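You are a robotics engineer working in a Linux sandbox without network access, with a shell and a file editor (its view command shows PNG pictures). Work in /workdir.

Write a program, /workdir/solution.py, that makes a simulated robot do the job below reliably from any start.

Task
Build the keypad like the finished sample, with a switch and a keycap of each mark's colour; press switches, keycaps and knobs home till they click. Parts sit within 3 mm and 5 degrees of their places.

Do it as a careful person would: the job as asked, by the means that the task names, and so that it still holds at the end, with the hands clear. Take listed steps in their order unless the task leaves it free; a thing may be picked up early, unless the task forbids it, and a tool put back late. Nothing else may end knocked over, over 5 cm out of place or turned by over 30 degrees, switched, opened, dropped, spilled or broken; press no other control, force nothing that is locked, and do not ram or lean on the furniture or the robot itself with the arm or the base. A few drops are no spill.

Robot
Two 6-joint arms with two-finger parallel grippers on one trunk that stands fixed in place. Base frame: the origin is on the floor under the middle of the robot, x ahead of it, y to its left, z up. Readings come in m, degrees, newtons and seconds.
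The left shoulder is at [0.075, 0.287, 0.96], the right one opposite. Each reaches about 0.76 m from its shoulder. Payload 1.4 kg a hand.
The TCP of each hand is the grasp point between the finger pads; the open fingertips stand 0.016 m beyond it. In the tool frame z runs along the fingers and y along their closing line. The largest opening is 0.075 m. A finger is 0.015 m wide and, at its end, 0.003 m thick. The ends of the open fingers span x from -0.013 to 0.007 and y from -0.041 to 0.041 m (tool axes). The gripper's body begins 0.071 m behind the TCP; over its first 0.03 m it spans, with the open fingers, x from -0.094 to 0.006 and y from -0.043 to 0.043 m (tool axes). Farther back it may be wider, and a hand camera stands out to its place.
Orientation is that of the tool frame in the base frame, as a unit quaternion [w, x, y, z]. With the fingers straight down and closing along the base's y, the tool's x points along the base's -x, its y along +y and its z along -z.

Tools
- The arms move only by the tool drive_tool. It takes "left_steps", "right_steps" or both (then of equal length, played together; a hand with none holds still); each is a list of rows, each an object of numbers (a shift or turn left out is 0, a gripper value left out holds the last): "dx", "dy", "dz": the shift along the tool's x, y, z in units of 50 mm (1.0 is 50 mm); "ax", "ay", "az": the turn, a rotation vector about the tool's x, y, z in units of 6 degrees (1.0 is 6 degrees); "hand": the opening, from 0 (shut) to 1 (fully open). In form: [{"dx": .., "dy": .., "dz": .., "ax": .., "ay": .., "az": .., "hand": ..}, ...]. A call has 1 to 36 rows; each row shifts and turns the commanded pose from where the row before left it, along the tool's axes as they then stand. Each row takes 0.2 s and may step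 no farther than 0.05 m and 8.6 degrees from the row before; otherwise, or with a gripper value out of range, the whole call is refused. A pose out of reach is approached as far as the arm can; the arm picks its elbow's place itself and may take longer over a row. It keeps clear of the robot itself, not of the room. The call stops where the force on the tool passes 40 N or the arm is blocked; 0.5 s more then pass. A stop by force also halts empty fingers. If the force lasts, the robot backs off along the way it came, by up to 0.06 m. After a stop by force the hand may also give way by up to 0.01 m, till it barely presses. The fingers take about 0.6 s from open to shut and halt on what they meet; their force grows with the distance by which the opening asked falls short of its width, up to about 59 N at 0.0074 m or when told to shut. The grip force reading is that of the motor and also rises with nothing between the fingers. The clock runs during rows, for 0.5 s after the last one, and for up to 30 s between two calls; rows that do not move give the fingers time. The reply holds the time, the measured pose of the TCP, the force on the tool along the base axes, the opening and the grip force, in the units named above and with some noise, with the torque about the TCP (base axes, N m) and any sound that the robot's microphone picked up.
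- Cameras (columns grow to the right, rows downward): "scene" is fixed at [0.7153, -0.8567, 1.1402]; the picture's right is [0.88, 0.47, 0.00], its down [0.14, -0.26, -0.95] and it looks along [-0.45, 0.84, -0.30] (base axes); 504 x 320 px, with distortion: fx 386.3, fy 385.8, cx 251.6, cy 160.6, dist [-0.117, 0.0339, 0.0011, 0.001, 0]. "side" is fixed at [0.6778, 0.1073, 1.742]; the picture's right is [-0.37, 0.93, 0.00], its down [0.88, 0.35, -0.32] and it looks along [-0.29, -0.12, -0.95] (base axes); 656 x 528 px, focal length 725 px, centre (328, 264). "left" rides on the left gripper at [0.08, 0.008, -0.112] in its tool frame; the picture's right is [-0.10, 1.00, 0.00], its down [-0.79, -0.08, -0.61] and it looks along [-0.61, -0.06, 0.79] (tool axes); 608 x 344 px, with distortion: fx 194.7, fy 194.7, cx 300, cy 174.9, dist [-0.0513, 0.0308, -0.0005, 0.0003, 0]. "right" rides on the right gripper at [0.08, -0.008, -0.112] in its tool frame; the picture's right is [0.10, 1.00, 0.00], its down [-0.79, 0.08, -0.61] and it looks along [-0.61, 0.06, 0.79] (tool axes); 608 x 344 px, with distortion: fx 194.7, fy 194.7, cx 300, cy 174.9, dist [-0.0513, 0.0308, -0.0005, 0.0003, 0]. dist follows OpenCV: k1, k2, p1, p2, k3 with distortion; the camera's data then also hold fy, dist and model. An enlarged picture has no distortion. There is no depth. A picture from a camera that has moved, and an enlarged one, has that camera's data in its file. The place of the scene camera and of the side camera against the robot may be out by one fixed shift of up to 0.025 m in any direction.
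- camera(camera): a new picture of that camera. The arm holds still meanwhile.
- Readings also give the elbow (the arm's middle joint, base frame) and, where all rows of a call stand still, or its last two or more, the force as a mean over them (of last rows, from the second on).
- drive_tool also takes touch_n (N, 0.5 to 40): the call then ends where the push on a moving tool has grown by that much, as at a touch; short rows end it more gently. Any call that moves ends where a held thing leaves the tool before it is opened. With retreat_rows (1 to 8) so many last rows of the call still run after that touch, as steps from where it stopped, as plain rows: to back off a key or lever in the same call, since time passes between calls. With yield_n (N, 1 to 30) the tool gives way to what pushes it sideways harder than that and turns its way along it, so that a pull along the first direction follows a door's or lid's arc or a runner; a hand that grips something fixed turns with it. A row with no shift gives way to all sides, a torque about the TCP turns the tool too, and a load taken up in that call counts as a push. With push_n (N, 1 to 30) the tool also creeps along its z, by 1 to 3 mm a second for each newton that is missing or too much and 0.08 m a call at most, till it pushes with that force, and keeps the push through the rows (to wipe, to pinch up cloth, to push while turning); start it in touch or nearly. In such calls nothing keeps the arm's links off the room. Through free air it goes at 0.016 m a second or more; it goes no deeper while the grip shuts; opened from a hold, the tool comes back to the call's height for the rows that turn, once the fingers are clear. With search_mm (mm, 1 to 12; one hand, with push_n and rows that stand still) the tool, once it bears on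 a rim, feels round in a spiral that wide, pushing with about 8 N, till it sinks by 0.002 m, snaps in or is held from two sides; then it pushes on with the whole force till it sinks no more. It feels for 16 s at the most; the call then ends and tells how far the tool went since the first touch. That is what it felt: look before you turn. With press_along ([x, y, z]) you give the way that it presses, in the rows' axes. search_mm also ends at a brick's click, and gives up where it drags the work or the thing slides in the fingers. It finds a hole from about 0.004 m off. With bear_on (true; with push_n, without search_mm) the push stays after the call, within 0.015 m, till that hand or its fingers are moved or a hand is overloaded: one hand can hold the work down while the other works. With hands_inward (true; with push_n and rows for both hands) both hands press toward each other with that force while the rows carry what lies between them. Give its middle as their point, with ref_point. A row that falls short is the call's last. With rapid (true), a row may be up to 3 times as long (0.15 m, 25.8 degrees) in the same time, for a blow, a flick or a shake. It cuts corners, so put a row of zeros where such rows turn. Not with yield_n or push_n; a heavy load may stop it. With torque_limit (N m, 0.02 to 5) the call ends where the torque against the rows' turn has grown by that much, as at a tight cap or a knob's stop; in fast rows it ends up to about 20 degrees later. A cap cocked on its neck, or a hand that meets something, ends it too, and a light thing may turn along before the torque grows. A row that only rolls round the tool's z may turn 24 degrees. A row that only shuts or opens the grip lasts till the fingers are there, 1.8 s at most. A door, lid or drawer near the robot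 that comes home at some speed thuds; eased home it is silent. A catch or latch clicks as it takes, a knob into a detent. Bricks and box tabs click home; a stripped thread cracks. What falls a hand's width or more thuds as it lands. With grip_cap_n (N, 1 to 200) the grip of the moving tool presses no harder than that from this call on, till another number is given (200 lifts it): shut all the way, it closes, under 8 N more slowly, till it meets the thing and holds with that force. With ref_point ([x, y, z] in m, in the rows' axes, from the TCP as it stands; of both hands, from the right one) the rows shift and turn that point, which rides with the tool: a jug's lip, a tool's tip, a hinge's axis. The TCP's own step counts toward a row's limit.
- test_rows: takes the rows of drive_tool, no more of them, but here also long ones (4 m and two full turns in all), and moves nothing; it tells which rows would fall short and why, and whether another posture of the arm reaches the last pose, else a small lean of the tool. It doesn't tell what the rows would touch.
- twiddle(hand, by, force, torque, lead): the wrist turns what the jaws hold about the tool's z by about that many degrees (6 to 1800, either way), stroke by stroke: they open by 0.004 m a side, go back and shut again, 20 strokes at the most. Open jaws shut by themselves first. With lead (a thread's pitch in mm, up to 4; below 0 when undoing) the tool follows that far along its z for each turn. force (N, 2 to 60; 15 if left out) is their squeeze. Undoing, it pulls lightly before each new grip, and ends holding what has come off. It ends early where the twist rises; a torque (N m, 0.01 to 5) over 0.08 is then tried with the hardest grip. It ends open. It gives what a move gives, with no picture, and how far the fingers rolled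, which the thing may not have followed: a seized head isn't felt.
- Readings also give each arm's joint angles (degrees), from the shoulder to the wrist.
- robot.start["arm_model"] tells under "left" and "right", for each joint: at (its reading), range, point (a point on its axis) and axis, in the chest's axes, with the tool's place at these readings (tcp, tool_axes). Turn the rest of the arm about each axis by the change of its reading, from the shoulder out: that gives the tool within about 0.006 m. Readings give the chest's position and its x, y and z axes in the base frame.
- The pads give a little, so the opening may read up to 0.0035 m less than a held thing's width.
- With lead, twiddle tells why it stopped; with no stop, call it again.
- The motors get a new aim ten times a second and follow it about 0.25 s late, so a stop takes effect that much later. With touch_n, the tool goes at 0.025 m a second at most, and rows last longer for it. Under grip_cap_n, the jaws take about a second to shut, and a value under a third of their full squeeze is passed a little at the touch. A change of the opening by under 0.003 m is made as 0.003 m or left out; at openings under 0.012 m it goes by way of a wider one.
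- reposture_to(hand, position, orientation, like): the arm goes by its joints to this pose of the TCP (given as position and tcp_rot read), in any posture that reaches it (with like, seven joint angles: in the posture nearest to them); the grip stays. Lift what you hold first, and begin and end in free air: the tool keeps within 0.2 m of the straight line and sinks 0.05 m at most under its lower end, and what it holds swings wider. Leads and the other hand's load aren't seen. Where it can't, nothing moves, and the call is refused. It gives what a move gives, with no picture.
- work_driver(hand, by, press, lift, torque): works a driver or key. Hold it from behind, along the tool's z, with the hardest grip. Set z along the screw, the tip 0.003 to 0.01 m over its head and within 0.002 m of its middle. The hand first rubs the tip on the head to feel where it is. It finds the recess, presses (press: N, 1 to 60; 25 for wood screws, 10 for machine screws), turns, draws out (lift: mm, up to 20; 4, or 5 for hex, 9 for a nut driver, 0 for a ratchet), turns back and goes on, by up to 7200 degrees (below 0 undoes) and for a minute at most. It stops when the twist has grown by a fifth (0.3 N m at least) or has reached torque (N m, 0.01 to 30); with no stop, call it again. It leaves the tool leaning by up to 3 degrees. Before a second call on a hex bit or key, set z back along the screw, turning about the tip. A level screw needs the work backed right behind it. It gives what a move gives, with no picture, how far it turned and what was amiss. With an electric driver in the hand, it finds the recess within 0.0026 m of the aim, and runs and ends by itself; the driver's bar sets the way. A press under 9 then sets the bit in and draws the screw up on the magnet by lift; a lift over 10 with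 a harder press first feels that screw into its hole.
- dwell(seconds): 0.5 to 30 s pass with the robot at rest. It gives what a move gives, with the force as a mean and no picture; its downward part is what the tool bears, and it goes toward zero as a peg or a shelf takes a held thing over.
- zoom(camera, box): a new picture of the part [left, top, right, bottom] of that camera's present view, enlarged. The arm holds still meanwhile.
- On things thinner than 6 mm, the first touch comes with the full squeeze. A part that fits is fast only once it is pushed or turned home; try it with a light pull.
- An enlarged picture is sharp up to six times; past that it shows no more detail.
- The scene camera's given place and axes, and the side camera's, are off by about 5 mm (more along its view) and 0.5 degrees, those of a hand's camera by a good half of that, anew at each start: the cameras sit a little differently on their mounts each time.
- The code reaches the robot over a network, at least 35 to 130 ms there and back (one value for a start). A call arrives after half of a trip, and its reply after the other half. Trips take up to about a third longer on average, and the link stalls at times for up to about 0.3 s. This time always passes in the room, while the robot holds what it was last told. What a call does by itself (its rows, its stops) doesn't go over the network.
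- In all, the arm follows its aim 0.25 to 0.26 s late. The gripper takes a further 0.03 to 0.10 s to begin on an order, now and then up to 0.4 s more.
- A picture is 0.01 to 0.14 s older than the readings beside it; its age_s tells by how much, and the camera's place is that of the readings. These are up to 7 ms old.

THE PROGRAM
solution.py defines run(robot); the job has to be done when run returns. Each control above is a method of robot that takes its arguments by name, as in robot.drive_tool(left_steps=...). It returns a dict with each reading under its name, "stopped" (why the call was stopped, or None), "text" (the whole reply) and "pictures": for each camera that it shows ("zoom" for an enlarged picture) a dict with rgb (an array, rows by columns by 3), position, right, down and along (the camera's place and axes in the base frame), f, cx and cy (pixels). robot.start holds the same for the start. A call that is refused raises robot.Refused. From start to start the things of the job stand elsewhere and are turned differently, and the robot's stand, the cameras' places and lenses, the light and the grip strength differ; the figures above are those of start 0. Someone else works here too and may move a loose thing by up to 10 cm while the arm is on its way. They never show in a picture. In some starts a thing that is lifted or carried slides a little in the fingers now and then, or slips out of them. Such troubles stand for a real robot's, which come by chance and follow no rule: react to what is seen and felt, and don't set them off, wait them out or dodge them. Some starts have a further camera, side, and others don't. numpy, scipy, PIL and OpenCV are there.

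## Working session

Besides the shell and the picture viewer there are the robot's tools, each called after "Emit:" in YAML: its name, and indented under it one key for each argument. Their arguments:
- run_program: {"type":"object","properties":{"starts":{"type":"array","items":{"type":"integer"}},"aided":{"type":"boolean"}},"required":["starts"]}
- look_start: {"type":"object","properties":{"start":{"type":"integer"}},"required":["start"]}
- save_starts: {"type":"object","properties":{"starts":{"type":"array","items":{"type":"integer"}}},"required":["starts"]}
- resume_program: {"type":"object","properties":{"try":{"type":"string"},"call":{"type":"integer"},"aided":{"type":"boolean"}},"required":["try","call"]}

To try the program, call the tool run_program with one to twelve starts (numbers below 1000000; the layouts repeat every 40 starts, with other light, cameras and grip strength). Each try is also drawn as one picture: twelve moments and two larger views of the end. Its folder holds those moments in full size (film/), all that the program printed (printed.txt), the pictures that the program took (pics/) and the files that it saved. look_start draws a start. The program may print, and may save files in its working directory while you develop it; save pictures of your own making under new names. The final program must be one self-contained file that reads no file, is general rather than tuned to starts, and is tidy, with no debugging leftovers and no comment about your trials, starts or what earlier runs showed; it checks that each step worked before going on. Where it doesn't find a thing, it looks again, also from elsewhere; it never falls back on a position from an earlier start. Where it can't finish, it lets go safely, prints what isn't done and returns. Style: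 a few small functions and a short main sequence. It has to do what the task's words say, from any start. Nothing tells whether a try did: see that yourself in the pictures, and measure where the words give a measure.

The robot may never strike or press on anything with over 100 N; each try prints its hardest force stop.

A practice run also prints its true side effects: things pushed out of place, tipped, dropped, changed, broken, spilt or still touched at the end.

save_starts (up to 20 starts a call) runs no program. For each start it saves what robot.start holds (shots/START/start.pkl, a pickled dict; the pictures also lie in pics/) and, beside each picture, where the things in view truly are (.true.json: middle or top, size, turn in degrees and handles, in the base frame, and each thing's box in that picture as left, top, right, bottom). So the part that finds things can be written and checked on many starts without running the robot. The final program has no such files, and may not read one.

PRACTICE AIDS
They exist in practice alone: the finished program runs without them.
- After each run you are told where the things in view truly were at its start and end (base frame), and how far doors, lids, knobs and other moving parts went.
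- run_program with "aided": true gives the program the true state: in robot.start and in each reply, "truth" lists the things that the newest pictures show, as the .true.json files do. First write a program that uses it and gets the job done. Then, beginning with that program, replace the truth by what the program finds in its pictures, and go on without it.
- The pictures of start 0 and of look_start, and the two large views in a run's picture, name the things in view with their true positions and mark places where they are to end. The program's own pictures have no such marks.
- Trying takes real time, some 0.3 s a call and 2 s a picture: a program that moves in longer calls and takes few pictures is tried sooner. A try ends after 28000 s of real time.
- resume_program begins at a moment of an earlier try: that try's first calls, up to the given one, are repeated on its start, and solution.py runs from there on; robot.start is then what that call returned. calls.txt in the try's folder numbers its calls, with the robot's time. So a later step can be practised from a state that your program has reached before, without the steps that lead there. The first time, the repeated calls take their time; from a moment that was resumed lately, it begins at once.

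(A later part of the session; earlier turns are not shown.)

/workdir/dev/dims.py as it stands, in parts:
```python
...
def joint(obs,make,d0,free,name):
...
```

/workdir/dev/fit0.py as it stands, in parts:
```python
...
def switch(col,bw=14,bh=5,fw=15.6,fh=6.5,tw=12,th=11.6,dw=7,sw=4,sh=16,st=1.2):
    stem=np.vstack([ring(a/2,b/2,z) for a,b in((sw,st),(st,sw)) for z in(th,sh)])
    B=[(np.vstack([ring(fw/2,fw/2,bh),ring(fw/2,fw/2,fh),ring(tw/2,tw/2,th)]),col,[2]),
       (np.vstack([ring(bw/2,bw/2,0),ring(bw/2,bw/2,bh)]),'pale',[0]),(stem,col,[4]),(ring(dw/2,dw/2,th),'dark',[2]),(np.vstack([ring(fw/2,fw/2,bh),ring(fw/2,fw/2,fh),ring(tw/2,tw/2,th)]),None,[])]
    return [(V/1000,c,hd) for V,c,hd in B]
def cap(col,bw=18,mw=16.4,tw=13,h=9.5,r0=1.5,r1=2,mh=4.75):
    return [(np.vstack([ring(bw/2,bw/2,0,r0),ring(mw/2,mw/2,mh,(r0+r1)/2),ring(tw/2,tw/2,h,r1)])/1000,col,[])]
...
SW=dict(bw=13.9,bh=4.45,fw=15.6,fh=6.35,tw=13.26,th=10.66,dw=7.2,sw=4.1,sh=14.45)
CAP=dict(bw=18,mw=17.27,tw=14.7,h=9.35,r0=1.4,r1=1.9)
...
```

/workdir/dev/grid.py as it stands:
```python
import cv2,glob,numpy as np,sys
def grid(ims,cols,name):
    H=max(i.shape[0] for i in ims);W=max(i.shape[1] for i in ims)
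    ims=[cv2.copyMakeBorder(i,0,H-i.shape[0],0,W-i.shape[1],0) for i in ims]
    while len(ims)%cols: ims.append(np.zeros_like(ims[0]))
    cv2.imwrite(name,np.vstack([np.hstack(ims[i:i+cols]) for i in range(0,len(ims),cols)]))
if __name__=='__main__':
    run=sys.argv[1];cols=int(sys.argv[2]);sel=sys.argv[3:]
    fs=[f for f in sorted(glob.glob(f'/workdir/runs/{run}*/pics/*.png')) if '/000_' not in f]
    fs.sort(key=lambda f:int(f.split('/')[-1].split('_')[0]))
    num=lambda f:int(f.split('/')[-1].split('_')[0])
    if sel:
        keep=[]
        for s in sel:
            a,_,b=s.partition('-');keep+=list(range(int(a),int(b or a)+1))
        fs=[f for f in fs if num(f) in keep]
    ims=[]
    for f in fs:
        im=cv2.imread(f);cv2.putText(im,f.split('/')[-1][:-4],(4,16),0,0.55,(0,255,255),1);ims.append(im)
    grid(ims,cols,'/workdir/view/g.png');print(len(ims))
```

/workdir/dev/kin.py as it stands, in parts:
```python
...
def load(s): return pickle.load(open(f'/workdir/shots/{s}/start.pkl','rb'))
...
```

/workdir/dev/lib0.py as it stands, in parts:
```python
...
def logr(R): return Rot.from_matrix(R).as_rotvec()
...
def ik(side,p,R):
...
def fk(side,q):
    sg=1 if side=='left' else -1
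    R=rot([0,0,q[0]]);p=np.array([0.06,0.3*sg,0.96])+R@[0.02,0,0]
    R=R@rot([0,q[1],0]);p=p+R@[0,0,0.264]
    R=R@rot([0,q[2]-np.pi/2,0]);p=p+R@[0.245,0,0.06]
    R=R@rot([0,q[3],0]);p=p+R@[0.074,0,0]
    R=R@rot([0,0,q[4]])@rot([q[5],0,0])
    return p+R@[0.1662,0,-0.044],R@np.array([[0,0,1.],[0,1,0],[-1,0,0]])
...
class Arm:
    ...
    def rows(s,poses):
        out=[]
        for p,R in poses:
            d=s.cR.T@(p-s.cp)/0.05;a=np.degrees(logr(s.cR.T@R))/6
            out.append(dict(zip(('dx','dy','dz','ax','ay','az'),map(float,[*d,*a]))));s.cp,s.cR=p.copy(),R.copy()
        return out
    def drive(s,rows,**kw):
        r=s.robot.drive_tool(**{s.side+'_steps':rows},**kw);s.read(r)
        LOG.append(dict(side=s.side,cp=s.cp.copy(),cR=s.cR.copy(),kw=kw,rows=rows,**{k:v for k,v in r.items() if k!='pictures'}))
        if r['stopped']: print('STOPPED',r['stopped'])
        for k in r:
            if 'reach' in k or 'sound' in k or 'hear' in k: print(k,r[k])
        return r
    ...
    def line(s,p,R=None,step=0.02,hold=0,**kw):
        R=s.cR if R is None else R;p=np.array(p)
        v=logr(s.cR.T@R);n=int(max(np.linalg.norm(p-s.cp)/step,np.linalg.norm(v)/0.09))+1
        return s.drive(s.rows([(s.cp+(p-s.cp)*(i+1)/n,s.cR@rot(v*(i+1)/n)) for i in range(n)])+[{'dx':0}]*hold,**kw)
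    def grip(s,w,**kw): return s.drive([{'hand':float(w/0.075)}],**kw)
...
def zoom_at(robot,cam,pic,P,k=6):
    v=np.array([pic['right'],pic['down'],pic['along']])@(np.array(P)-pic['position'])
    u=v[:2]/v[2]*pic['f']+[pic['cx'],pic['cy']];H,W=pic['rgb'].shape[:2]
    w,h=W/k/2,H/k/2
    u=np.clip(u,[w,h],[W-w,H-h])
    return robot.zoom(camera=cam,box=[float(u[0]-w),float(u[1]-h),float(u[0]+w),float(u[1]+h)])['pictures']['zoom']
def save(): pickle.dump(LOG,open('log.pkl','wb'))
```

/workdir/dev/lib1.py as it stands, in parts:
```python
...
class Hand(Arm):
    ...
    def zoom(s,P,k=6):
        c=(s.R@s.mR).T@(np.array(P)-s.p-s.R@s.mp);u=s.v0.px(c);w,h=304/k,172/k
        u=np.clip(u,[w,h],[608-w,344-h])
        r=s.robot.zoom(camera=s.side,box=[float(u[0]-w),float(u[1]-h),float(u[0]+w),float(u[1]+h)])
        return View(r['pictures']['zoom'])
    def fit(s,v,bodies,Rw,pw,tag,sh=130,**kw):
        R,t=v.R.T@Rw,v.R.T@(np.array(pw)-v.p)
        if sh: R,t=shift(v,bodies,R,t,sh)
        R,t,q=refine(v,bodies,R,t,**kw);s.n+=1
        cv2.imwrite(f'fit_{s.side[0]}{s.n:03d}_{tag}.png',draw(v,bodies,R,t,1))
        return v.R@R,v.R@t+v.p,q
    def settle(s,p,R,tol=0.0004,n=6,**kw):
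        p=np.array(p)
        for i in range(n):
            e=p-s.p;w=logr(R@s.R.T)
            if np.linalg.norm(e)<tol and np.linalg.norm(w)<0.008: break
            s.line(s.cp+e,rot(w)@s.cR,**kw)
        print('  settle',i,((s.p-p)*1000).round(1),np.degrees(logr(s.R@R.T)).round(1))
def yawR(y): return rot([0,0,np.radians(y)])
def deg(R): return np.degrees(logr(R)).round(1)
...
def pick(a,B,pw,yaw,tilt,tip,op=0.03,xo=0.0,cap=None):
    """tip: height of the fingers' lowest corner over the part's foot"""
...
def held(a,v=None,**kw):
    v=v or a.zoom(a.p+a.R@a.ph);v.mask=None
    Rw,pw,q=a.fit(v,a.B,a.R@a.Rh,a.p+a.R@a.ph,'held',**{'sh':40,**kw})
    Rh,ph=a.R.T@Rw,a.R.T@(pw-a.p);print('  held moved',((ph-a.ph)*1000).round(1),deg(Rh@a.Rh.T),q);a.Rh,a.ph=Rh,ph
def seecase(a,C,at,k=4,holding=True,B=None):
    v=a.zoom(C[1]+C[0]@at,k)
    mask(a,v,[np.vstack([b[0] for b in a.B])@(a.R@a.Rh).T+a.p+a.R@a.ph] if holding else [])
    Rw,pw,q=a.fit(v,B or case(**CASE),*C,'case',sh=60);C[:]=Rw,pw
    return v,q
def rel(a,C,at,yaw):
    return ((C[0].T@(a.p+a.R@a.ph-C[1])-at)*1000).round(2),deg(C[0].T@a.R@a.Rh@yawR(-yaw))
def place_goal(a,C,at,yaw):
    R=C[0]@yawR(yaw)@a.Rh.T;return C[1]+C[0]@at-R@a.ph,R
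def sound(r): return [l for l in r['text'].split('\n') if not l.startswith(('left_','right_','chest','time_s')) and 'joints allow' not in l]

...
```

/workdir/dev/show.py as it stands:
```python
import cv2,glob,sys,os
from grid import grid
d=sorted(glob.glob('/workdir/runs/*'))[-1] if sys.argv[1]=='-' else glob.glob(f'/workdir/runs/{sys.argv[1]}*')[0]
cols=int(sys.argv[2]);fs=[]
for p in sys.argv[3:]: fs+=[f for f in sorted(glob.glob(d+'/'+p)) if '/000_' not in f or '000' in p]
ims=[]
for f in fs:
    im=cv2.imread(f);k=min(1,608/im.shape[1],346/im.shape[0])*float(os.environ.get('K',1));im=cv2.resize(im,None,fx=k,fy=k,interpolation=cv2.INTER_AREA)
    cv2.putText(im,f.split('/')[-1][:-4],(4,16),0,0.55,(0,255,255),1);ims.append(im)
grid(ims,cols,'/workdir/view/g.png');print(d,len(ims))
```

View /workdir/start0/pics/000_side.png

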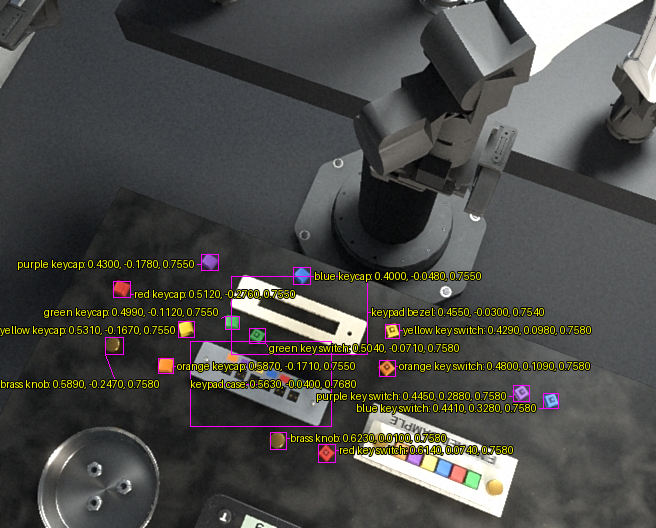

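View /workdir/start0/pics/000_scene.png

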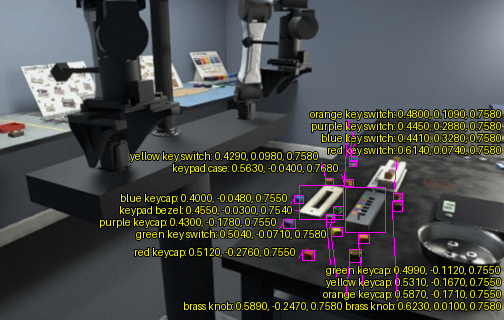

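```bash
cd /workdir; cat dev/kin.py dev/reach.py; cat shots/12/pics/*side*.true.json | head -c 3000; ls shots/12/pics; cat runs/010_start12/calls.txt | tail -5
```

```text
import numpy as np, pickle, glob, json
from scipy.spatial.transform import Rotation as Rot
def load(s): return pickle.load(open(f'/workdir/shots/{s}/start.pkl','rb'))
def truth(s):
    th={}
    for f in glob.glob(f'/workdir/shots/{s}/pics/*.true.json'):
        for t in json.load(open(f))['things']:
            th[(t['name'],tuple(t['centre']))]=t
    return list(th.values())
def rot(v):
    a=np.linalg.norm(v)
    if a<1e-12: return np.eye(3)
    x,y,z=v/a
    K=np.array([[0,-z,y],[z,0,-x],[-y,x,0]])
    return np.eye(3)+np.sin(a)*K+(1-np.cos(a))*K@K
J=[0,1,3,4,5,6]
class Kin:
    def __init__(s,st,side):
        m=st['arm_model'][side]
        s.at=np.radians(np.array(m['at'])[J]); s.lim=np.radians(np.array(m['range'])[J])
        s.pt=np.array(m['point'])[J]+np.array(st['chest position']); ax=np.array(m['axis'])[J]
        s.ax=ax/np.linalg.norm(ax,axis=1)[:,None]
        s.p0=np.array(m['tcp'])+np.array(st['chest position']); s.R0=Rot.from_matrix(np.array(m['tool_axes']).T).as_matrix()
    def fk(s,q,jac=False):
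        R=np.eye(3);t=np.zeros(3);A=[];P=[]
        for i in range(6):
            A.append(R@s.ax[i]);P.append(R@s.pt[i]+t)
            Ri=rot(s.ax[i]*(q[i]-s.at[i]))
            t=R@(s.pt[i]-Ri@s.pt[i])+t;R=R@Ri
        p=R@s.p0+t
        if not jac: return p,R@s.R0
        A=np.array(A);P=np.array(P)
        return p,R@s.R0,np.vstack([np.cross(A,p-P).T,A.T]),P
if __name__=='__main__':
    np.set_printoptions(precision=4,suppress=True,linewidth=150)
    for st in (0,1,2):
      d=load(st)
      for side in('left','right'):
        k=Kin(d,side)
        p,R,Jm,P=k.fk(np.radians([0,0,90,0,90,0]),True)
        print(side,p,'\n',R,'\n',P,'\n',Jm[3:].T)
        if st==0 and side=='left': print(k.fk(np.radians([32.4,31.7,59.9,87.2,89.7,32.3])))
      if st==1:break
    for s in range(40):
        print(s,[(t['centre'][:2],t['yaw']) for t in truth(s) if t['name'] in('keypad case','keypad bezel')],len(truth(s)), 'side' in load(s)['pictures'])
from kin import *
# analytic ik on nominal geometry
def ik(side,p,R):
    base=np.array([0.06,0.3 if side=='left' else -0.3,0.96])
    w=p-0.1662*R[:,2]-0.044*R[:,0]-base
    az=np.arctan2(w[1],w[0])
    Rl=rot(np.array([0,0,-az]))@R
    z=Rl[:,2]
    yaw=np.arcsin(np.clip(z[1],-1,1)); pitch=np.arctan2(-z[2],z[0])
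    Rb=rot(np.array([0,pitch,0]))@rot(np.array([0,0,yaw]))
    y=Rb.T@Rl[:,1]; roll=np.arctan2(y[2],y[1])
    r=np.hypot(w[0],w[1])-0.02-0.074*np.cos(pitch); h=w[2]+0.074*np.sin(pitch)
    L1=0.264;L2=np.hypot(0.245,0.06);d=np.hypot(r,h)
    if d>L1+L2-1e-6: return None
    a=np.arctan2(h,r)+np.arccos((L1*L1+d*d-L2*L2)/(2*L1*d))
    q2=np.pi/2-a
    bend=np.pi-np.arccos((L1*L1+L2*L2-d*d)/(2*L1*L2))
    q3=bend+np.arctan2(0.06,0.245)
    q4=pitch-q2-(q3-np.pi/2)
    sg=-1 if side=='left' else 1
    return np.degrees([sg*az,q2,q3,q4,yaw+np.pi/2,sg*roll])
def tool(head,tilt):
    h,t=np.radians([head,tilt])
    return rot(np.array([0,0,h]))@rot(np.array([0,-t,0]))@np.diag([-1.,1,-1])
def ok(q,m=4):
    return q is not None and q[2]>35 and abs(q[3])<88-m and abs(q[5])<118-m and 6<q[4]<174 and q[1]<114
if __name__=='__main__':
    d=load(0)
    for side in('left','right'):
        k=Kin(d,side);R=tool(20,25);p=np.array([0.45,0.05,0.78])
        q=ik(side,p,R);print(q,k.fk(np.radians(q))[0],np.abs(k.fk(np.radians(q))[1]-R).max())
    def mint(side,pts,head):
        for t in sorted(range(-60,75,5),key=abs):
            if all(ok(ik(side,p+np.array([0,0,dz]),tool(head,t))) for p in pts for dz in(0,0.04)): return t
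        return None
    for s in range(40):
        c=[t for t in truth(s) if t['name']=='keypad case'][0]
        u=np.array([np.cos(np.radians(c['yaw'])),np.sin(np.radians(c['yaw'])),0])
        p=np.array(c['centre'][:2]+[0.785])
        pts=[p+0.048*u,p-0.048*u]
        o=f"{s:2d} {c['centre'][:2]} {c['yaw']:6.0f} "
        for side in('left','right'):
            o+=' | '+side
            for k in range(4):
                h=(c['yaw']+90*k+180)%360-180
                t=mint(side,pts,h)
                if t is not None: o+=f" {'across' if k%2==0 else 'along'}({h:.0f}):{t}"
        print(o)
{"time_s": 0.0, "things": [{"name": "keypad case", "centre": [0.52, 0.07, 0.768], "size": [0.186, 0.048, 0.035], "yaw": -90.0, "tilt": 0, "foot_top_z": [0.75, 0.785], "box": [280, 310, 430, 394]}, {"name": "keypad bezel", "centre": [0.405, 0.07, 0.754], "size": [0.186, 0.048, 0.008], "yaw": -90.0, "tilt": 0, "foot_top_z": [0.75, 0.758], "box": [252, 229, 397, 310]}, {"name": "green key switch", "centre": [0.455, 0.076, 0.758], "size": [0.016, 0.016, 0.016], "yaw": -64.0, "tilt": 0, "foot_top_z": [0.75, 0.766], "box": [334, 295, 351, 312]}, {"name": "green keycap", "centre": [0.594, -0.094, 0.755], "size": [0.018, 0.018, 0.01], "yaw": -81.0, "tilt": 0, "foot_top_z": [0.75, 0.759], "box": [243, 444, 261, 463]}, {"name": "red key switch", "centre": [0.42, 0.402, 0.758], "size": [0.016, 0.016, 0.016], "yaw": -45.0, "tilt": 0, "foot_top_z": [0.75, 0.766], "box": [555, 189, 571, 205]}, {"name": "red keycap", "centre": [0.569, -0.165, 0.755], "size": [0.018, 0.018, 0.01], "yaw": -166.0, "tilt": 0, "foot_top_z": [0.75, 0.759], "box": [182, 443, 202, 463]}, {"name": "blue key switch", "centre": [0.458, 0.026, 0.758], "size": [0.016, 0.016, 0.016], "yaw": 21.0, "tilt": 0, "foot_top_z": [0.75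, 0.766], "box": [298, 310, 315, 327]}, {"name": "blue keycap", "centre": [0.499, -0.077, 0.755], "size": [0.018, 0.018, 0.01], "yaw": 17.0, "tilt": 0, "foot_top_z": [0.75, 0.759], "box": [232, 366, 251, 386]}, {"name": "yellow key switch", "centre": [0.394, 0.266, 0.758], "size": [0.016, 0.016, 0.016], "yaw": -176.0, "tilt": 0, "foot_top_z": [0.75, 0.766], "box": [453, 205, 469, 220]}, {"name": "yellow keycap", "centre": [0.417, -0.079, 0.755], "size": [0.018, 0.018, 0.01], "yaw": 64.0, "tilt": 0, "foot_top_z": [0.75, 0.759], "box": [212, 308, 227, 324]}, {"name": "purple key switch", "centre": [0.45, 0.273, 0.758], "size": [0.016, 0.016, 0.016], "yaw": -144.0, "tilt": 0, "foot_top_z": [0.75, 0.766], "box": [474, 241, 491, 257]}, {"name": "purple keycap", "centre": [0.573, -0.024, 0.755], "size": [0.018, 0.018, 0.01], "yaw": -126.0, "tilt": 0, "foot_top_z": [0.75, 0.759], "box": [291, 409, 308, 426]}, {"name": "orange key switch", "centre": [0.397, 0.204, 0.758], "size": [0.016, 0.016, 0.016], "yaw": -49.0, "tilt": 0, "foot_top_z": [0.75, 0.766], "box": [411, 222, 427, 237]}, {"name": "orange keycap", "centre": [0.453, -0.027, 0.755], "size": [0.018, 0.018, 0.01], "yaw": -1.0, "tilt": 0, "foot_top_z": [0.75, 0.759], "box": [258, 320, 275, 338]}, {"name": "brass knob", "centre": [0.545, -0.075, 0.758], "size": [0.02, 0.02, 0.016], "yaw": -105.0, "tilt": 0, "foot_top_z": [0.75, 0.766], "box": [245, 402, 262, 418]}, {"name": "brass knob", "centre": [0.413, -0.211, 0.758], "size": [0.02, 0.02, 0.016], "yaw": -152.0, "tilt": 0, "foot_top_z": [0.75, 0.766], "box": [110, 339, 128, 356]}]}000_left.json
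000_left.png
000_left.true.json
000_right.json
000_right.png
000_right.true.json
000_scene.json
000_scene.png
000_scene.true.json
000_side.json
000_side.png
000_side.true.json
147 132.4 s drive_tool
148 133.8 s drive_tool
149 134.8 s drive_tool
150 135.0 s zoom
151 135.1 s zoom
```

```bash
cd /workdir; cat dev/an1.py | head -40; python3 - <<'E'
import pickle,sys
sys.path.insert(0,'dev')
from lib0 import *
L=pickle.load(open('runs/010_start12/log.pkl','rb'))
print(len(L)); print(L[20].keys()); print(L[20]['text'])
for i,l in enumerate(L):
    p=np.array(l['left_position']);w,x,y,z=l['left_tcp_rot'];R=Rot.from_quat([x,y,z,w]).as_matrix()
    q=ik('left',p,R);qc=ik('left',l['cp'],l['cR'])
    if 20<i<50: print(i,np.degrees(q-qc).round(2),l['left_ft_force'],l['left_torque'],l.get('left_mean force'))
E
```

```text
from lib0 import *; import glob,sys
from scipy.optimize import least_squares
d=sorted(glob.glob('/workdir/runs/*'))[-1]
L=pickle.load(open(d+'/log.pkl','rb'))
def jac(side,q):
    p,R=fk(side,q);return np.array([np.r_[(fk(side,q+e)[0]-p),logr(fk(side,q+e)[1]@R.T)]/1e-6 for e in np.eye(6)*1e-6]).T
def bestq(l):
    s=l['side'];w,x,y,z=l[s+'_tcp_rot'];R=Rot.from_quat([x,y,z,w]).as_matrix();p=np.array(l[s+'_position'])
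    a=np.array(l[s+'_joint angles'])[[0,1,3,4,5,6]];a[4]-=90;a=np.radians(a*([-1,1,1,1,1,-1] if s=='left' else [1,1,1,1,-1,1]))
    J=jac(s,a);p0,R0=fk(s,a);e=np.r_[p-p0,logr(R@R0.T)];W=np.r_[[1/1e-4]*3,[1/0.0015]*3]
    return a+np.linalg.lstsq(np.vstack([J*W[:,None],np.eye(6)/0.0006]),np.r_[e*W,np.zeros(6)],rcond=None)[0]
if __name__=='__main__':
  import PIL.Image
  X=[];T=[];Q=[];QC=[];tags=[]
  for l in L:
    if 'tag' not in l: continue
    q=bestq(l);qc=ik('left',l['cp'],l['cR']);tau=jac('left',q).T@np.r_[l['left_mean force'],l['left_torque']]
    X.append(np.degrees(q-qc));T.append(tau);Q.append(np.degrees(q));QC.append(np.degrees(qc));tags.append(l['tag'])
    if l['tag']!='ramp': print(l['tag'],X[-1].round(2),((np.array(l['left_position'])-l['cp'])*1000).round(1))
  X,T,Q,QC=map(np.array,(X,T,Q,QC));tags=np.array(tags)
  im=np.full((1200,1800,3),255,np.uint8)
  for j in range(6):
    y0=100+200*j;cv2.line(im,(0,y0),(1800,y0),(0,0,0))
    for s in(-.5,.5): cv2.line(im,(0,int(y0-s*120)),(1800,int(y0-s*120)),(200,200,200))
    for arr,c in((X[:,j]*120,(255,0,0)),(T[:,j]*(40 if j<3 else 200),(0,0,255)),(np.r_[0,np.diff(Q[:,j])]*120,(0,160,0))):
        pts=np.c_[np.arange(len(X))*14+5,y0-np.clip(arr,-99,99)].astype(np.int32);cv2.polylines(im,[pts],False,c,1,cv2.LINE_AA)
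        for p in pts: cv2.circle(im,tuple(map(int,p)),2,c,-1)
  cv2.imwrite('/workdir/view/g.png',im)
100
dict_keys(['side', 'cp', 'cR', 'kw', 'rows', 'stopped', 'text', 'time_s', 'left_position', 'left_tcp_rot', 'left_ft_force', 'left_mean force', 'left_torque', 'left_width', 'left_grasp_force', 'left_joint angles', 'left_elbow', 'right_position', 'right_tcp_rot', 'right_ft_force', 'right_mean force', 'right_torque', 'right_width', 'right_grasp_force', 'right_joint angles', 'right_elbow', "left joints allow a turn about the tool's z of", 'chest position', 'chest axes'])
time_s: 23.9
left_position: [0.5163, 0.0195, 0.8056]
left_tcp_rot: [0.209, -0.009, 0.978, 0.013]
left_ft_force: [1.1, 0.3, 0.4]
left_mean force: [0.47, -0.1, 1.37]
left_torque: [-0.02, 0.01, 0.0]
left_width: 0.0143
left_grasp_force: 51.3
left_joint angles: [33.6, 58.0, 0.0, 58.4, 44.1, 104.5, 32.2]
left_elbow: [0.263, 0.165, 1.1001]
right_position: [0.3012, -0.1441, 1.0076]
right_tcp_rot: [0.001, -0.001, 1.0, 0.005]
right_ft_force: [-0.2, 0.4, 0.1]
right_mean force: [0.11, 0.11, 0.31]
right_torque: [-0.02, -0.05, -0.04]
right_width: 0.0749
right_grasp_force: 0.0
right_joint angles: [28.5, 11.5, 0.0, 85.5, 82.5, 89.6, 28.3]
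right_elbow: [0.124, -0.2651, 1.2189]
left joints allow a turn about the tool's z of: [150.0, -80.0]
chest position: [0.0001, -0.0001, 0.96]
chest axes: [[1.0, 0.0, 0.0], [0.0, 1.0, 0.0], [0.0, 0.0, 1.0]]
21 [-0.02 -0.01  0.14  0.    0.34 -0.01] [2.5, -1.3, 0.4] [0.07, 0.01, 0.04] [6.33, -4.57, -0.23]
22 [-0.08  0.38  0.07 -0.16  0.38  0.3 ] [1.9, -1.3, -1.7] [0.02, 0.0, -0.02] [1.69, -1.81, -1.19]
23 [-0.    0.7  -0.22  0.31  0.11  0.29] [0.3, 0.1, -0.6] [0.0, -0.04, 0.01] [-2.26, 1.27, -1.53]
24 [ 0.    0.7  -0.33  0.18  0.01 -0.03] [-0.1, 0.0, 0.1] [-0.01, -0.02, -0.03] [0.76, -0.76, -0.98]
25 [ 0.01  0.54 -0.28  0.15  0.07 -0.1 ] [0.8, -0.6, -1.0] [0.04, -0.03, 0.01] [0.73, -0.44, -0.68]
26 [ 0.04  0.32 -0.06 -0.06  0.03 -0.26] [2.8, -2.3, -0.3] [0.0, 0.04, 0.01] [4.94, -3.3, -0.42]
27 [-0.07 -0.12  0.04  0.2   0.16 -0.34] [-0.1, -0.3, 0.1] [0.03, 0.0, 0.03] [-0.83, -0.09, 0.13]
28 [-0.11 -0.63  0.37 -0.22  0.2  -0.43] [-0.1, -0.4, 0.8] [0.0, 0.01, 0.0] [-0.22, -0.06, 1.15]
29 [ 0.06 -0.59  0.53 -0.37 -0.14  0.13] [-2.1, 0.7, 0.4] [0.0, -0.01, 0.07] [-5.19, 3.11, 0.4]
30 [ 0.09  0.03 -0.63  0.65 -0.2   0.21] [-2.6, 1.7, 0.2] [-0.02, 0.01, -0.01] [-3.18, 2.37, -0.02]
31 [ 0.08  0.2  -0.52  0.13 -0.1   0.01] [-1.8, 0.1, 0.8] [0.0, -0.02, 0.04] [0.4, -0.42, 0.39]
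32 [ 0.08  0.24 -0.22 -0.45  0.02 -0.3 ] [3.5, -2.0, 1.0] [-0.01, 0.01, 0.0] [5.41, -4.06, -0.45]
33 [ 0.05  0.03 -0.48  0.02  0.01 -0.22] [3.2, -2.2, 1.3] [-0.01, 0.0, 0.0] [1.8, -0.86, 1.85]
34 [-0.11 -0.56 -0.07 -0.05  0.11 -0.33] [9.2, -5.9, 1.6] [-0.02, 0.09, -0.06] [4.86, -3.9, 3.27]
35 [ 0.01 -0.73 -0.3   0.45 -0.01 -0.24] [2.9, -1.9, 2.4] [-0.04, 0.02, 0.02] [1.25, -1.02, 3.95]
36 [-0.01 -1.08 -0.28  0.66  0.07 -0.23] [2.1, -1.3, 2.8] [-0.05, 0.04, -0.04] [0.2, -0.2, 3.97]
37 [-0.02 -1.47 -0.64  1.41  0.08 -0.25] [2.7, -1.0, 4.9] [-0.02, 0.08, -0.03] [0.71, -0.65, 6.39]
38 [-0.02 -1.84 -0.96  2.    0.11 -0.11] [1.4, -2.7, 7.8] [0.0, 0.1, 0.01] [1.4, -1.59, 8.09]
39 [-0.   -2.23 -1.18  2.06  0.14  0.1 ] [-2.5, 1.2, 7.9] [-0.03, 0.05, 0.01] [-2.19, 0.51, 8.44]
40 [-0.03 -2.67 -1.5   2.82  0.15  0.08] [-2.0, 0.8, 8.2] [-0.02, 0.1, -0.02] [-0.91, -0.03, 8.86]
41 [-0.03 -3.17 -1.64  3.36  0.21  0.1 ] [-1.1, -0.4, 10.0] [0.02, 0.13, -0.01] [-1.67, 0.33, 11.27]
42 [-0.01 -3.66 -1.72  3.63  0.16  0.03] [-3.9, 1.6, 11.9] [0.0, 0.16, 0.01] [-3.46, 2.25, 11.88]
43 [-0.03 -4.15 -1.88  4.2   0.31  0.16] [-3.9, 1.8, 12.5] [0.03, 0.19, 0.0] [-4.94, 2.39, 13.58]
44 [-0.03 -4.65 -2.04  4.71  0.27  0.18] [-4.9, 2.2, 14.6] [0.07, 0.23, -0.02] [-3.92, 2.09, 14.76]
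45 [-0.02 -5.24 -2.    5.14  0.31  0.32] [-6.1, 4.5, 16.2] [0.03, 0.21, 0.0] [-6.71, 3.94, 16.26]
46 [-0.06 -5.79 -1.99  5.57  0.36  0.43] [-7.7, 4.7, 17.5] [0.02, 0.24, -0.04] [-7.0, 4.08, 17.68]
47 [-0.07 -6.15 -2.42  6.47  0.53  0.56] [-9.2, 5.4, 17.7] [0.03, 0.26, -0.04] [-9.92, 5.59, 19.44]
48 [-0.15 -6.71 -2.43  7.02  0.69  0.63] [-9.1, 5.1, 20.1] [0.04, 0.26, -0.01] [-9.23, 5.15, 20.89]
49 [-0.09 -1.88 -0.59  0.56  0.61  0.29] [-4.4, 2.6, 2.4] [-0.03, -0.07, 0.03] None
```

```bash
cd /workdir/dev; cat > an2.py <<'E'
import pickle,sys,glob
from lib0 import *
def jac(side,q):
    p,R=fk(side,q);return np.array([np.r_[(fk(side,q+e)[0]-p),logr(fk(side,q+e)[1]@R.T)]/1e-6 for e in np.eye(6)*1e-6]).T
X=[];T=[]
for f in sorted(glob.glob('/workdir/runs/*/log.pkl')):
  L=pickle.load(open(f,'rb'))
  for l in L:
    s=l['side']
    if l.get(s+'_mean force') is None or l['kw']: continue
    p=np.array(l[s+'_position']);w,x,y,z=l[s+'_tcp_rot'];R=Rot.from_quat([x,y,z,w]).as_matrix()
    q=ik(s,p,R);qc=ik(s,l['cp'],l['cR'])
    if qc is None: continue
    X.append(q-qc);T.append(jac(s,q).T@np.r_[l[s+'_mean force'],l[s+'_torque']])
X=np.array(X);T=np.array(T);print(len(X))
for j in range(6):
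    A=np.c_[X[:,j],np.ones(len(X))];k=np.linalg.lstsq(A,T[:,j],rcond=None)[0];print(j,k,np.std(T[:,j]-A@k),np.std(T[:,j]),np.degrees(np.abs(X[:,j]).max()))
L=pickle.load(open('/workdir/runs/010_start12/log.pkl','rb'))
for l in L[33:49]:
    s='left';p=np.array(l[s+'_position']);w,x,y,z=l[s+'_tcp_rot'];R=Rot.from_quat([x,y,z,w]).as_matrix()
    q=ik(s,p,R);qc=ik(s,l['cp'],l['cR']);t=jac(s,q).T@np.r_[l[s+'_mean force'],l[s+'_torque']];print(np.degrees(q-qc).round(2),t.round(2),(t/(q-qc)).round(0))
E
python3 an2.py
```

```text
239
0 [28.7308 -0.042 ] 0.1343637162675241 0.14690240002867883 0.3142023896077382
1 [75.2882 -0.0256] 0.6616055514461906 1.718312922633934 6.714722433374376
2 [51.3591 -0.1041] 0.7885845262642297 0.9854870694524561 4.689338099221033
3 [ 7.0089 -0.0218] 0.558849656772917 0.5729873269279984 7.015746198765757
4 [11.3123 -0.0073] 0.05805970262271422 0.08087669303203388 1.5631107870986314
5 [8.4758 0.0009] 0.07277502457018327 0.07929837243819247 0.6324718152288462
[ 0.05  0.03 -0.48  0.02  0.01 -0.22] [ 0.11 -1.3  -1.16 -0.57  0.05 -0.05] [  130. -2124.   137. -1954.   276.    12.]
[-0.11 -0.56 -0.07 -0.05  0.11 -0.33] [-0.48 -2.67 -2.82 -1.59 -0.17 -0.14] [ 252.  276. 2249. 1955.  -91.   24.]
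[ 0.01 -0.73 -0.3   0.45 -0.01 -0.24] [-0.1  -2.32 -1.67 -0.6  -0.01 -0.09] [-409.  181.  314.  -75.   62.   20.]
[-0.01 -1.08 -0.28  0.66  0.07 -0.23] [-0.08 -2.1  -1.25 -0.27 -0.02  0.  ] [718. 112. 256. -24. -21.  -1.]
[-0.02 -1.47 -0.64  1.41  0.08 -0.25] [-0.13 -3.42 -2.13 -0.51 -0.   -0.02] [297. 133. 191. -21.  -1.   3.]
[-0.02 -1.84 -0.96  2.    0.11 -0.11] [-0.33 -4.46 -2.94 -0.84 -0.03 -0.09] [962. 139. 175. -24. -15.  46.]
[-0.   -2.23 -1.18  2.06  0.14  0.1 ] [-0.37 -4.01 -1.83  0.05 -0.03 -0.  ] [22438.   103.    89.     1.   -12.    -1.]
[-0.03 -2.67 -1.5   2.82  0.15  0.08] [-0.29 -4.42 -2.33 -0.25 -0.02  0.  ] [575.  95.  89.  -5.  -7.   2.]
[-0.03 -3.17 -1.64  3.36  0.21  0.1 ] [-0.33 -5.49 -2.75 -0.14  0.03  0.03] [744.  99.  96.  -2.   7.  15.]
[-0.01 -3.66 -1.72  3.63  0.16  0.03] [ 0.07 -5.37 -2.13  0.42  0.13  0.08] [-573.   84.   71.    7.   48.  156.]
[-0.03 -4.15 -1.88  4.2   0.31  0.16] [-0.29 -5.99 -2.19  0.67  0.06  0.12] [535.  83.  67.   9.  11.  41.]
[-0.03 -4.65 -2.04  4.71  0.27  0.18] [-0.16 -6.74 -2.82  0.41  0.13  0.13] [307.  83.  79.   5.  26.  44.]
[-0.02 -5.24 -2.    5.14  0.31  0.32] [-0.07 -6.99 -2.27  1.07  0.17  0.18] [176.  76.  65.  12.  31.  33.]
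[-0.06 -5.79 -1.99  5.57  0.36  0.43] [-0.13 -7.66 -2.57  1.07  0.15  0.22] [124.  76.  74.  11.  24.  29.]
[-0.07 -6.15 -2.42  6.47  0.53  0.56] [-0.25 -8.   -2.06  1.77  0.15  0.3 ] [219.  75.  49.  16.  17.  30.]
[-0.15 -6.71 -2.43  7.02  0.69  0.63] [-0.24 -8.9  -2.75  1.49  0.2   0.26] [92. 76. 65. 12. 17. 23.]
```

```bash
cd /workdir; cat >> dev/lib1.py <<'E'

K=np.array([80,80,80,10,10,10.])
def jac(side,q,at=np.zeros(3)):
    p,R=fk(side,q);p=p+R@at;out=[]
    for e in np.eye(6)*1e-6:
        p1,R1=fk(side,q+e);out.append(np.r_[p1+R1@at-p,logr(R1@R.T)]/1e-6)
    return np.array(out).T
def force(a,q0,F,at,rows=2,hold=2,**kw):
    dq=jac(a.side,q0,at)[:3].T@np.array(F,float)/K
    qa=ik(a.side,a.cp,a.cR);qb=q0+dq
    return a.drive(a.rows([fk(a.side,qa+(qb-qa)*(i+1)/rows) for i in range(rows)])+[{'dx':0}]*hold,**kw)
E
cat > dev/e7.py <<'E'
import sys; sys.path.insert(0,'/workdir/dev')
from lib1 import *
up=np.array([0,0,1.])
def approach(a,C,at,yaw,hs=(0.02,0.006,0.002,0.002)):
    a.line(a.cp+[0,0,0.02])
    a.joint(*place_goal(a,C,at+0.04*up,yaw))
    for h in hs:
        a.settle(*place_goal(a,C,at+h*up,yaw),tol=0.001 if h>0.005 else 0.0005,hold=2)
        v,q=seecase(a,C,at);print(h,rel(a,C,at,yaw))
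def down(a,C,at,n=5,step=0.0025):
    for i in range(n):
        e=rel(a,C,at,90)[0]/1000;e[2]=0
        a.line(a.cp-[0,0,step]-C[0]@e*0.8,hold=2);v,q=seecase(a,C,at)
        print(i,*rel(a,C,at,90),((a.p-a.cp)*1000).round(1),a.r.get('left_mean force'),sound(a.r))
def ramp(a,C,at,tip,fs=(3,6,9,12,15,18,21,24,28,32),look=True):
    q0=a.q.copy()
    for f in fs:
        force(a,q0,[0,0,-f],tip)
        if look: v,q=seecase(a,C,at)
        print('F',f,*rel(a,C,at,90),(a.p*1000).round(1),a.r.get('left_mean force'),sound(a.r))
        if any('click' in l for l in sound(a.r)): break
    force(a,q0,[0,0,0],tip,4)
def run(robot):
    a=Hand(robot,'left');P=robot.start['pictures'];a.off=np.array([-0.0029,0.0035,-0.0003])
    pick(a,switch('orange',**SW),[0.397,0.204,0.75],41,25,0.0065)
    C=[yawR(-90),np.array([0.52,0.07,0.75])];at=np.array([2.5*0.01905,0,0.014])
    approach(a,C,at,90)
    down(a,C,at)
    ramp(a,C,at,a.ph)
    held(a,sh=0)
    zoom_at(robot,'scene',P['scene'],[0.52,0.03,0.77],6)
    a.grip(0.019);a.line(a.cp+[0,0,0.03])
    zoom_at(robot,'scene',P['scene'],[0.52,0.03,0.77],6)
    v,q=seecase(a,C,at,holding=False);Rw,pw,q=a.fit(v,a.B,C[0]@yawR(90),C[1]+C[0]@(at-0.004*up),'sw',sh=0);print('lies',C[0].T@(pw-C[1])-at,deg(C[0].T@Rw@yawR(-90)),q)
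    a.line(a.cp+[0,0,0.03])
    pick(a,cap('orange',**CAP),[0.453,-0.027,0.75],-1,28,0.004)
    at=at+up*0.0062
    approach(a,C,at,90,(0.02,0.01,0.007,0.006))
    zoom_at(robot,'scene',P['scene'],[0.52,0.03,0.77],6)
    down(a,C,at,7)
    ramp(a,C,at,a.ph)
    held(a,sh=0)
    zoom_at(robot,'scene',P['scene'],[0.52,0.03,0.77],6)
    a.grip(0.022);a.line(a.cp+[0,0,0.03])
    zoom_at(robot,'scene',P['scene'],[0.52,0.03,0.77],6)
    v,q=seecase(a,C,at,holding=False);Rw,pw,q=a.fit(v,a.B,C[0]@yawR(90),C[1]+C[0]@(at),'cap',sh=20);print('lies',C[0].T@(pw-C[1])-at,deg(C[0].T@Rw@yawR(-90)),q)
    save()
E
cp dev/e7.py solution.py
```

```text
(no output)
```

Emit:
run_program:
  starts: [12]

```text
start 12: the program crashed; ended at 66 s after 70 calls; force stops 0; side effects: kp switch orange is still touched; picture: runs/011_start12/film.png
truly, at the start (base frame, m): keypad case middle [0.52, 0.07, 0.768], turned -90.0 degrees; keypad bezel middle [0.405, 0.07, 0.754], turned -90.0 degrees; green key switch middle [0.455, 0.076, 0.758], turned -64.0 degrees; green keycap middle [0.594, -0.094, 0.755], turned -81.0 degrees; red key switch middle [0.42, 0.402, 0.758], turned -45.0 degrees; red keycap middle [0.569, -0.165, 0.755], turned -166.0 degrees; blue key switch middle [0.458, 0.026, 0.758], turned 21.0 degrees; blue keycap middle [0.499, -0.077, 0.755], turned 17.0 degrees; yellow key switch middle [0.394, 0.266, 0.758], turned -176.0 degrees; yellow keycap middle [0.417, -0.079, 0.755], turned 64.0 degrees; purple key switch middle [0.45, 0.273, 0.758], turned -144.0 degrees; purple keycap middle [0.573, -0.024, 0.755], turned -126.0 degrees; orange key switch middle [0.397, 0.204, 0.758], turned -49.0 degrees; orange keycap middle [0.453, -0.027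, 0.755], turned -1.0 degrees; brass knob middle [0.545, -0.075, 0.758], turned -105.0 degrees; brass knob middle [0.413, -0.211, 0.758], turned -152.0 degrees
truly, at the end (base frame, m): keypad case middle [0.52, 0.07, 0.768], turned -90.0 degrees; keypad bezel middle [0.405, 0.07, 0.754], turned -90.0 degrees; green key switch middle [0.455, 0.076, 0.758], turned -64.0 degrees; green keycap middle [0.594, -0.094, 0.755], turned -81.0 degrees; red key switch middle [0.42, 0.402, 0.758], turned -45.0 degrees; red keycap middle [0.569, -0.165, 0.755], turned -166.0 degrees; blue key switch middle [0.458, 0.026, 0.758], turned 21.0 degrees; blue keycap middle [0.499, -0.077, 0.755], turned 17.0 degrees; yellow key switch middle [0.394, 0.266, 0.758], turned -176.0 degrees; yellow keycap middle [0.417, -0.079, 0.755], turned 64.0 degrees; purple key switch middle [0.45, 0.273, 0.758], turned -144.0 degrees; purple keycap middle [0.573, -0.024, 0.755], turned -126.0 degrees; orange key switch middle [0.52, 0.022, 0.77], turned -89.0 degrees; orange keycap middle [0.453, -0.027, 0.755], turned -1.0 degrees; brass knob middle [0.545, -0.075, 0.758], turned -105.0 degrees; brass knob middle [0.413, -0.211, 0.758], turned -152.0 degrees
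] [ 0.1 -0.1 -0.1] [1.  0.6 3.9] [1.84, -1.3, 1.75] []
2 [ 0.74 -0.23 -2.82] [ 0.1 -0.1 -0.1] [0.7 0.1 4.5] [-0.23, -0.29, 1.69] []
3 [ 0.79  0.   -3.12] [ 0.3 -0.1 -0.2] [ 1.  -0.   6.6] [1.26, -1.45, 3.3] []
4 [ 0.3  -0.11 -3.55] [ 0.3 -0.2 -0.2] [ 1.1 -0.   8.9] [1.69, -2.04, 3.4] []
F 3 [ 0.52 -0.33 -3.44] [ 0.4 -0.2 -0. ] [513.1  18.1 787.1] [-0.25, 0.47, 2.57] []
F 6 [ 0.3  -0.3  -4.03] [ 0.2 -0.3 -0.2] [512.6  17.9 785.8] [-0.71, 0.9, 5.13] []
F 9 [-0.52  0.13 -4.21] [ 0.2 -0.3 -0.2] [512.3  18.6 784.7] [0.47, -0.47, 9.0] []
F 12 [ 0.2  -0.28 -4.2 ] [ 0.2 -0.2 -0.2] [511.2  18.6 783.7] [-2.43, 1.75, 10.89] []
F 15 [ 0.32 -0.18 -4.52] [ 0.4 -0.3 -0. ] [510.2  18.8 782.4] [1.69, -1.59, 14.02] []
F 18 [ 0.43 -0.24 -4.42] [ 0.2 -0.5 -0.2] [509.8  19.3 781.5] [0.34, -0.94, 17.3] []
F 21 [ 0.36 -0.35 -4.55] [ 0.1 -0.4 -0. ] [508.4  19.5 779.8] [0.43, -0.2, 18.98] []
STOPPED stopped in row 4 (left hand): the arm was blocked (hand on something outside); the commanded pose is now the measured one
F 24 [ 0.38 -0.05 -3.06] [ 0.5 -0.2 -0.1] [514.1  17.6 787.6] [0.44, -0.2, 21.8] ['stops so far: 1', 'stopped in row 4 (left hand): the arm was blocked (hand on something outside); the commanded pose is now the measured one']
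F 28 [ 0.76 -0.01 -3.79] [-0.1 -0.1 -0.2] [513.5  17.5 786.1] [-0.55, -0.04, 4.53] ['stops so far: 1']
F 32 [ 0.68 -0.19 -3.94] [-0.7  0.1 -0.2] [513.1  17.4 784.8] [0.29, -0.29, 8.93] ['stops so far: 1']
Traceback (most recent call last):
  File "solution.py", line 29, in run
    ramp(a,C,at,a.ph)
    ~~~~^^^^^^^^^^^^^
  File "solution.py", line 22, in ramp
    force(a,q0,[0,0,0],tip,4)
    ~~~~~^^^^^^^^^^^^^^^^^^^^
  File "/workdir/dev/lib1.py", line 75, in force
    return a.drive(a.rows([fk(a.side,qa+(qb-qa)*(i+1)/rows) for i in range(rows)])+[{'dx':0}]*hold,**kw)
           ~~~~~~~^^^^^^^^^^^^^^^^^^^^^^^^^^^^^^^^^^^^^^^^^^^^^^^^^^^^^^^^^^^^^^^^^^^^^^^^^^^^^^^^^^^^^^
  File "/workdir/dev/lib0.py", line 45, in drive
    r=s.robot.drive_tool(**{s.side+'_steps':rows},**kw);s.read(r)
Refused: row 3 steps farther than a row can; nothing moved
```

```bash
cd /workdir; head -32 runs/011_start12/printed.txt
```

```text
  settle 2 [0.7 0.3 0.6] [-0.2 -0.1 -0. ]
part [-1.4 -0.7 42.2] [0.3982 0.2049 0.7515] (196, 0.96)
  settle 5 [0.  0.4 0.2] [-0.   0.2  0.2]
part [-1.4 -0.5 42.1] [0.3978 0.2047 0.7516] (197, 0.99)
  settle 5 [ 0.2 -0.4 -0.2] [-0.1 -0.1 -0.3]
grip 0.0143 51.0
  held moved [ 0.4 -1.   0.4] [0.8 5.4 0.2] (150, 0.86)
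held [-0.5  5.3 -0.4] [ 3.3  2.7 22.8]
  settle 1 [ 0.3 -0.4  0.5] [-0.1 -0.2 -0.2]
0.02 (array([-2.15, -1.87, 14.36]), array([-0.8,  1.8, -1.1]))
  settle 5 [ 0.2 -0.2  0.7] [ 0.   0.3 -0.1]
0.006 (array([ 2.47, -0.76,  6.79]), array([-0.3,  0. , -0.3]))
  settle 4 [-0.  -0.1 -0.4] [ 0.2 -0.3  0.1]
0.002 (array([-0.75,  0.7 ,  1.82]), array([0.3, 0.1, 0.2]))
  settle 3 [-0.3  0.1 -0.3] [0.  0.1 0.1]
0.002 (array([-0.67, -0.26,  1.53]), array([-0.1,  0. ,  0.2]))
0 [-0.07  1.24 -0.54] [ 0.  -0.1 -0. ] [1.3 2.  2. ] [1.26, -1.58, 0.64] []
1 [ 0.43  0.64 -1.23] [ 0.1 -0.1 -0.1] [1.  0.6 3.9] [1.84, -1.3, 1.75] []
2 [ 0.74 -0.23 -2.82] [ 0.1 -0.1 -0.1] [0.7 0.1 4.5] [-0.23, -0.29, 1.69] []
3 [ 0.79  0.   -3.12] [ 0.3 -0.1 -0.2] [ 1.  -0.   6.6] [1.26, -1.45, 3.3] []
4 [ 0.3  -0.11 -3.55] [ 0.3 -0.2 -0.2] [ 1.1 -0.   8.9] [1.69, -2.04, 3.4] []
F 3 [ 0.52 -0.33 -3.44] [ 0.4 -0.2 -0. ] [513.1  18.1 787.1] [-0.25, 0.47, 2.57] []
F 6 [ 0.3  -0.3  -4.03] [ 0.2 -0.3 -0.2] [512.6  17.9 785.8] [-0.71, 0.9, 5.13] []
F 9 [-0.52  0.13 -4.21] [ 0.2 -0.3 -0.2] [512.3  18.6 784.7] [0.47, -0.47, 9.0] []
F 12 [ 0.2  -0.28 -4.2 ] [ 0.2 -0.2 -0.2] [511.2  18.6 783.7] [-2.43, 1.75, 10.89] []
F 15 [ 0.32 -0.18 -4.52] [ 0.4 -0.3 -0. ] [510.2  18.8 782.4] [1.69, -1.59, 14.02] []
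F 18 [ 0.43 -0.24 -4.42] [ 0.2 -0.5 -0.2] [509.8  19.3 781.5] [0.34, -0.94, 17.3] []
F 21 [ 0.36 -0.35 -4.55] [ 0.1 -0.4 -0. ] [508.4  19.5 779.8] [0.43, -0.2, 18.98] []
STOPPED stopped in row 4 (left hand): the arm was blocked (hand on something outside); the commanded pose is now the measured one
F 24 [ 0.38 -0.05 -3.06] [ 0.5 -0.2 -0.1] [514.1  17.6 787.6] [0.44, -0.2, 21.8] ['stops so far: 1', 'stopped in row 4 (left hand): the arm was blocked (hand on something outside); the commanded pose is now the measured one']
F 28 [ 0.76 -0.01 -3.79] [-0.1 -0.1 -0.2] [513.5  17.5 786.1] [-0.55, -0.04, 4.53] ['stops so far: 1']
F 32 [ 0.68 -0.19 -3.94] [-0.7  0.1 -0.2] [513.1  17.4 784.8] [0.29, -0.29, 8.93] ['stops so far: 1']
```

```bash
cd /workdir/runs/011_start12; ls . pics | head -80; python3 ../../dev/show.py - 2 'fit_l003*' 'fit_l008*' 'fit_l012*' 'fit_l019*'
```

```text
.:
calls.txt
film
film.png
fit_l001_part.png
fit_l002_part.png
fit_l003_held.png
fit_l004_case.png
fit_l005_case.png
fit_l006_case.png
fit_l007_case.png
fit_l008_case.png
fit_l009_case.png
fit_l010_case.png
fit_l011_case.png
fit_l012_case.png
fit_l013_case.png
fit_l014_case.png
fit_l015_case.png
fit_l016_case.png
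fit_l017_case.png
fit_l018_case.png
fit_l019_case.png
fit_l020_case.png
fit_l021_case.png
fit_l022_case.png
pics
printed.txt
solution.py

pics:
000_left.json
000_left.png
000_right.json
000_right.png
000_scene.json
000_scene.png
000_side.json
000_side.png
006_zoom.json
006_zoom.png
012_zoom.json
012_zoom.png
022_zoom.json
022_zoom.png
027_zoom.json
027_zoom.png
035_zoom.json
035_zoom.png
041_zoom.json
041_zoom.png
046_zoom.json
046_zoom.png
048_zoom.json
048_zoom.png
050_zoom.json
050_zoom.png
053_zoom.json
053_zoom.png
055_zoom.json
055_zoom.png
057_zoom.json
057_zoom.png
060_zoom.json
060_zoom.png
062_zoom.json
062_zoom.png
064_zoom.json
064_zoom.png
067_zoom.json
067_zoom.png
069_zoom.json
069_zoom.png
071_zoom.json
071_zoom.png
074_zoom.json
074_zoom.png
076_zoom.json
076_zoom.png
078_zoom.json
/workdir/runs/011_start12 4
```

View /workdir/view/g.png

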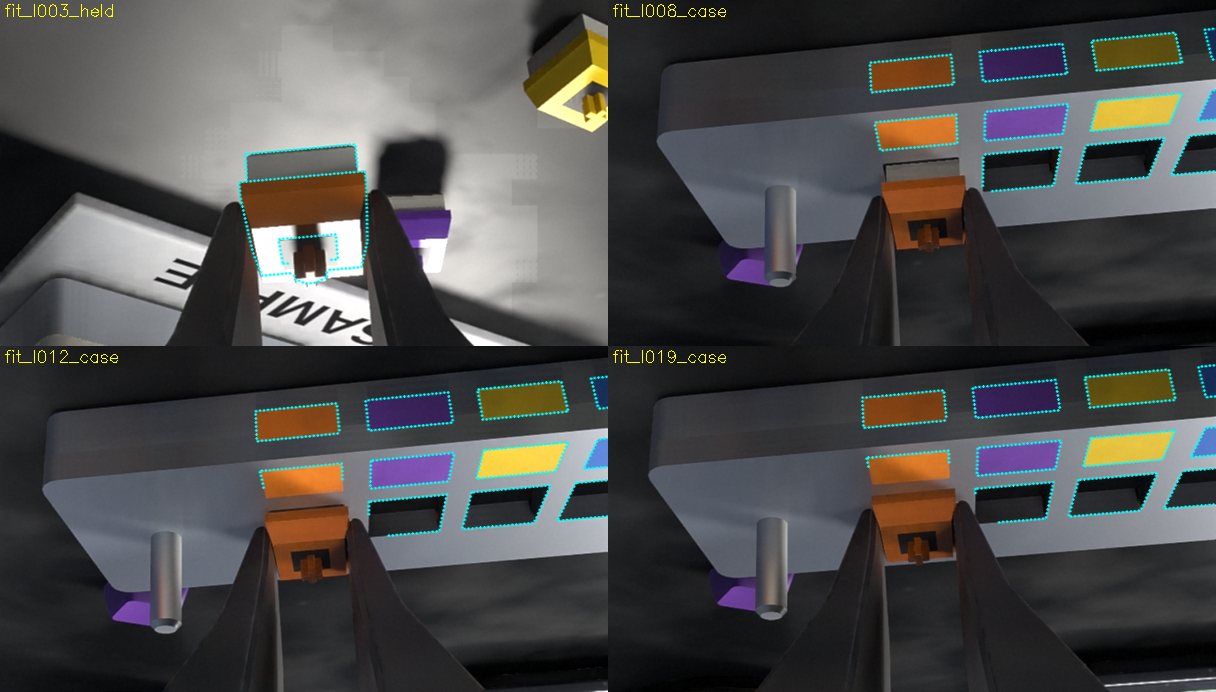

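```bash
cd /workdir/runs/011_start12; python3 - <<'E'
import cv2,glob,numpy as np
fs=sorted(glob.glob('pics/*zoom.png'))[10:]
ims=[]
for f in fs:
    im=cv2.imread(f)[120:270,230:390];im=cv2.resize(im,None,fx=2,fy=2,interpolation=cv2.INTER_CUBIC);im=np.clip(im*1.5,0,255).astype(np.uint8);cv2.putText(im,f[5:8],(3,15),0,0.5,(0,255,255));ims.append(im)
while len(ims)%4: ims.append(ims[0]*0)
cv2.imwrite('/workdir/view/g.png',np.vstack([np.hstack(ims[i:i+4]) for i in range(0,len(ims),4)]))
E
```

```text
(no output)
```

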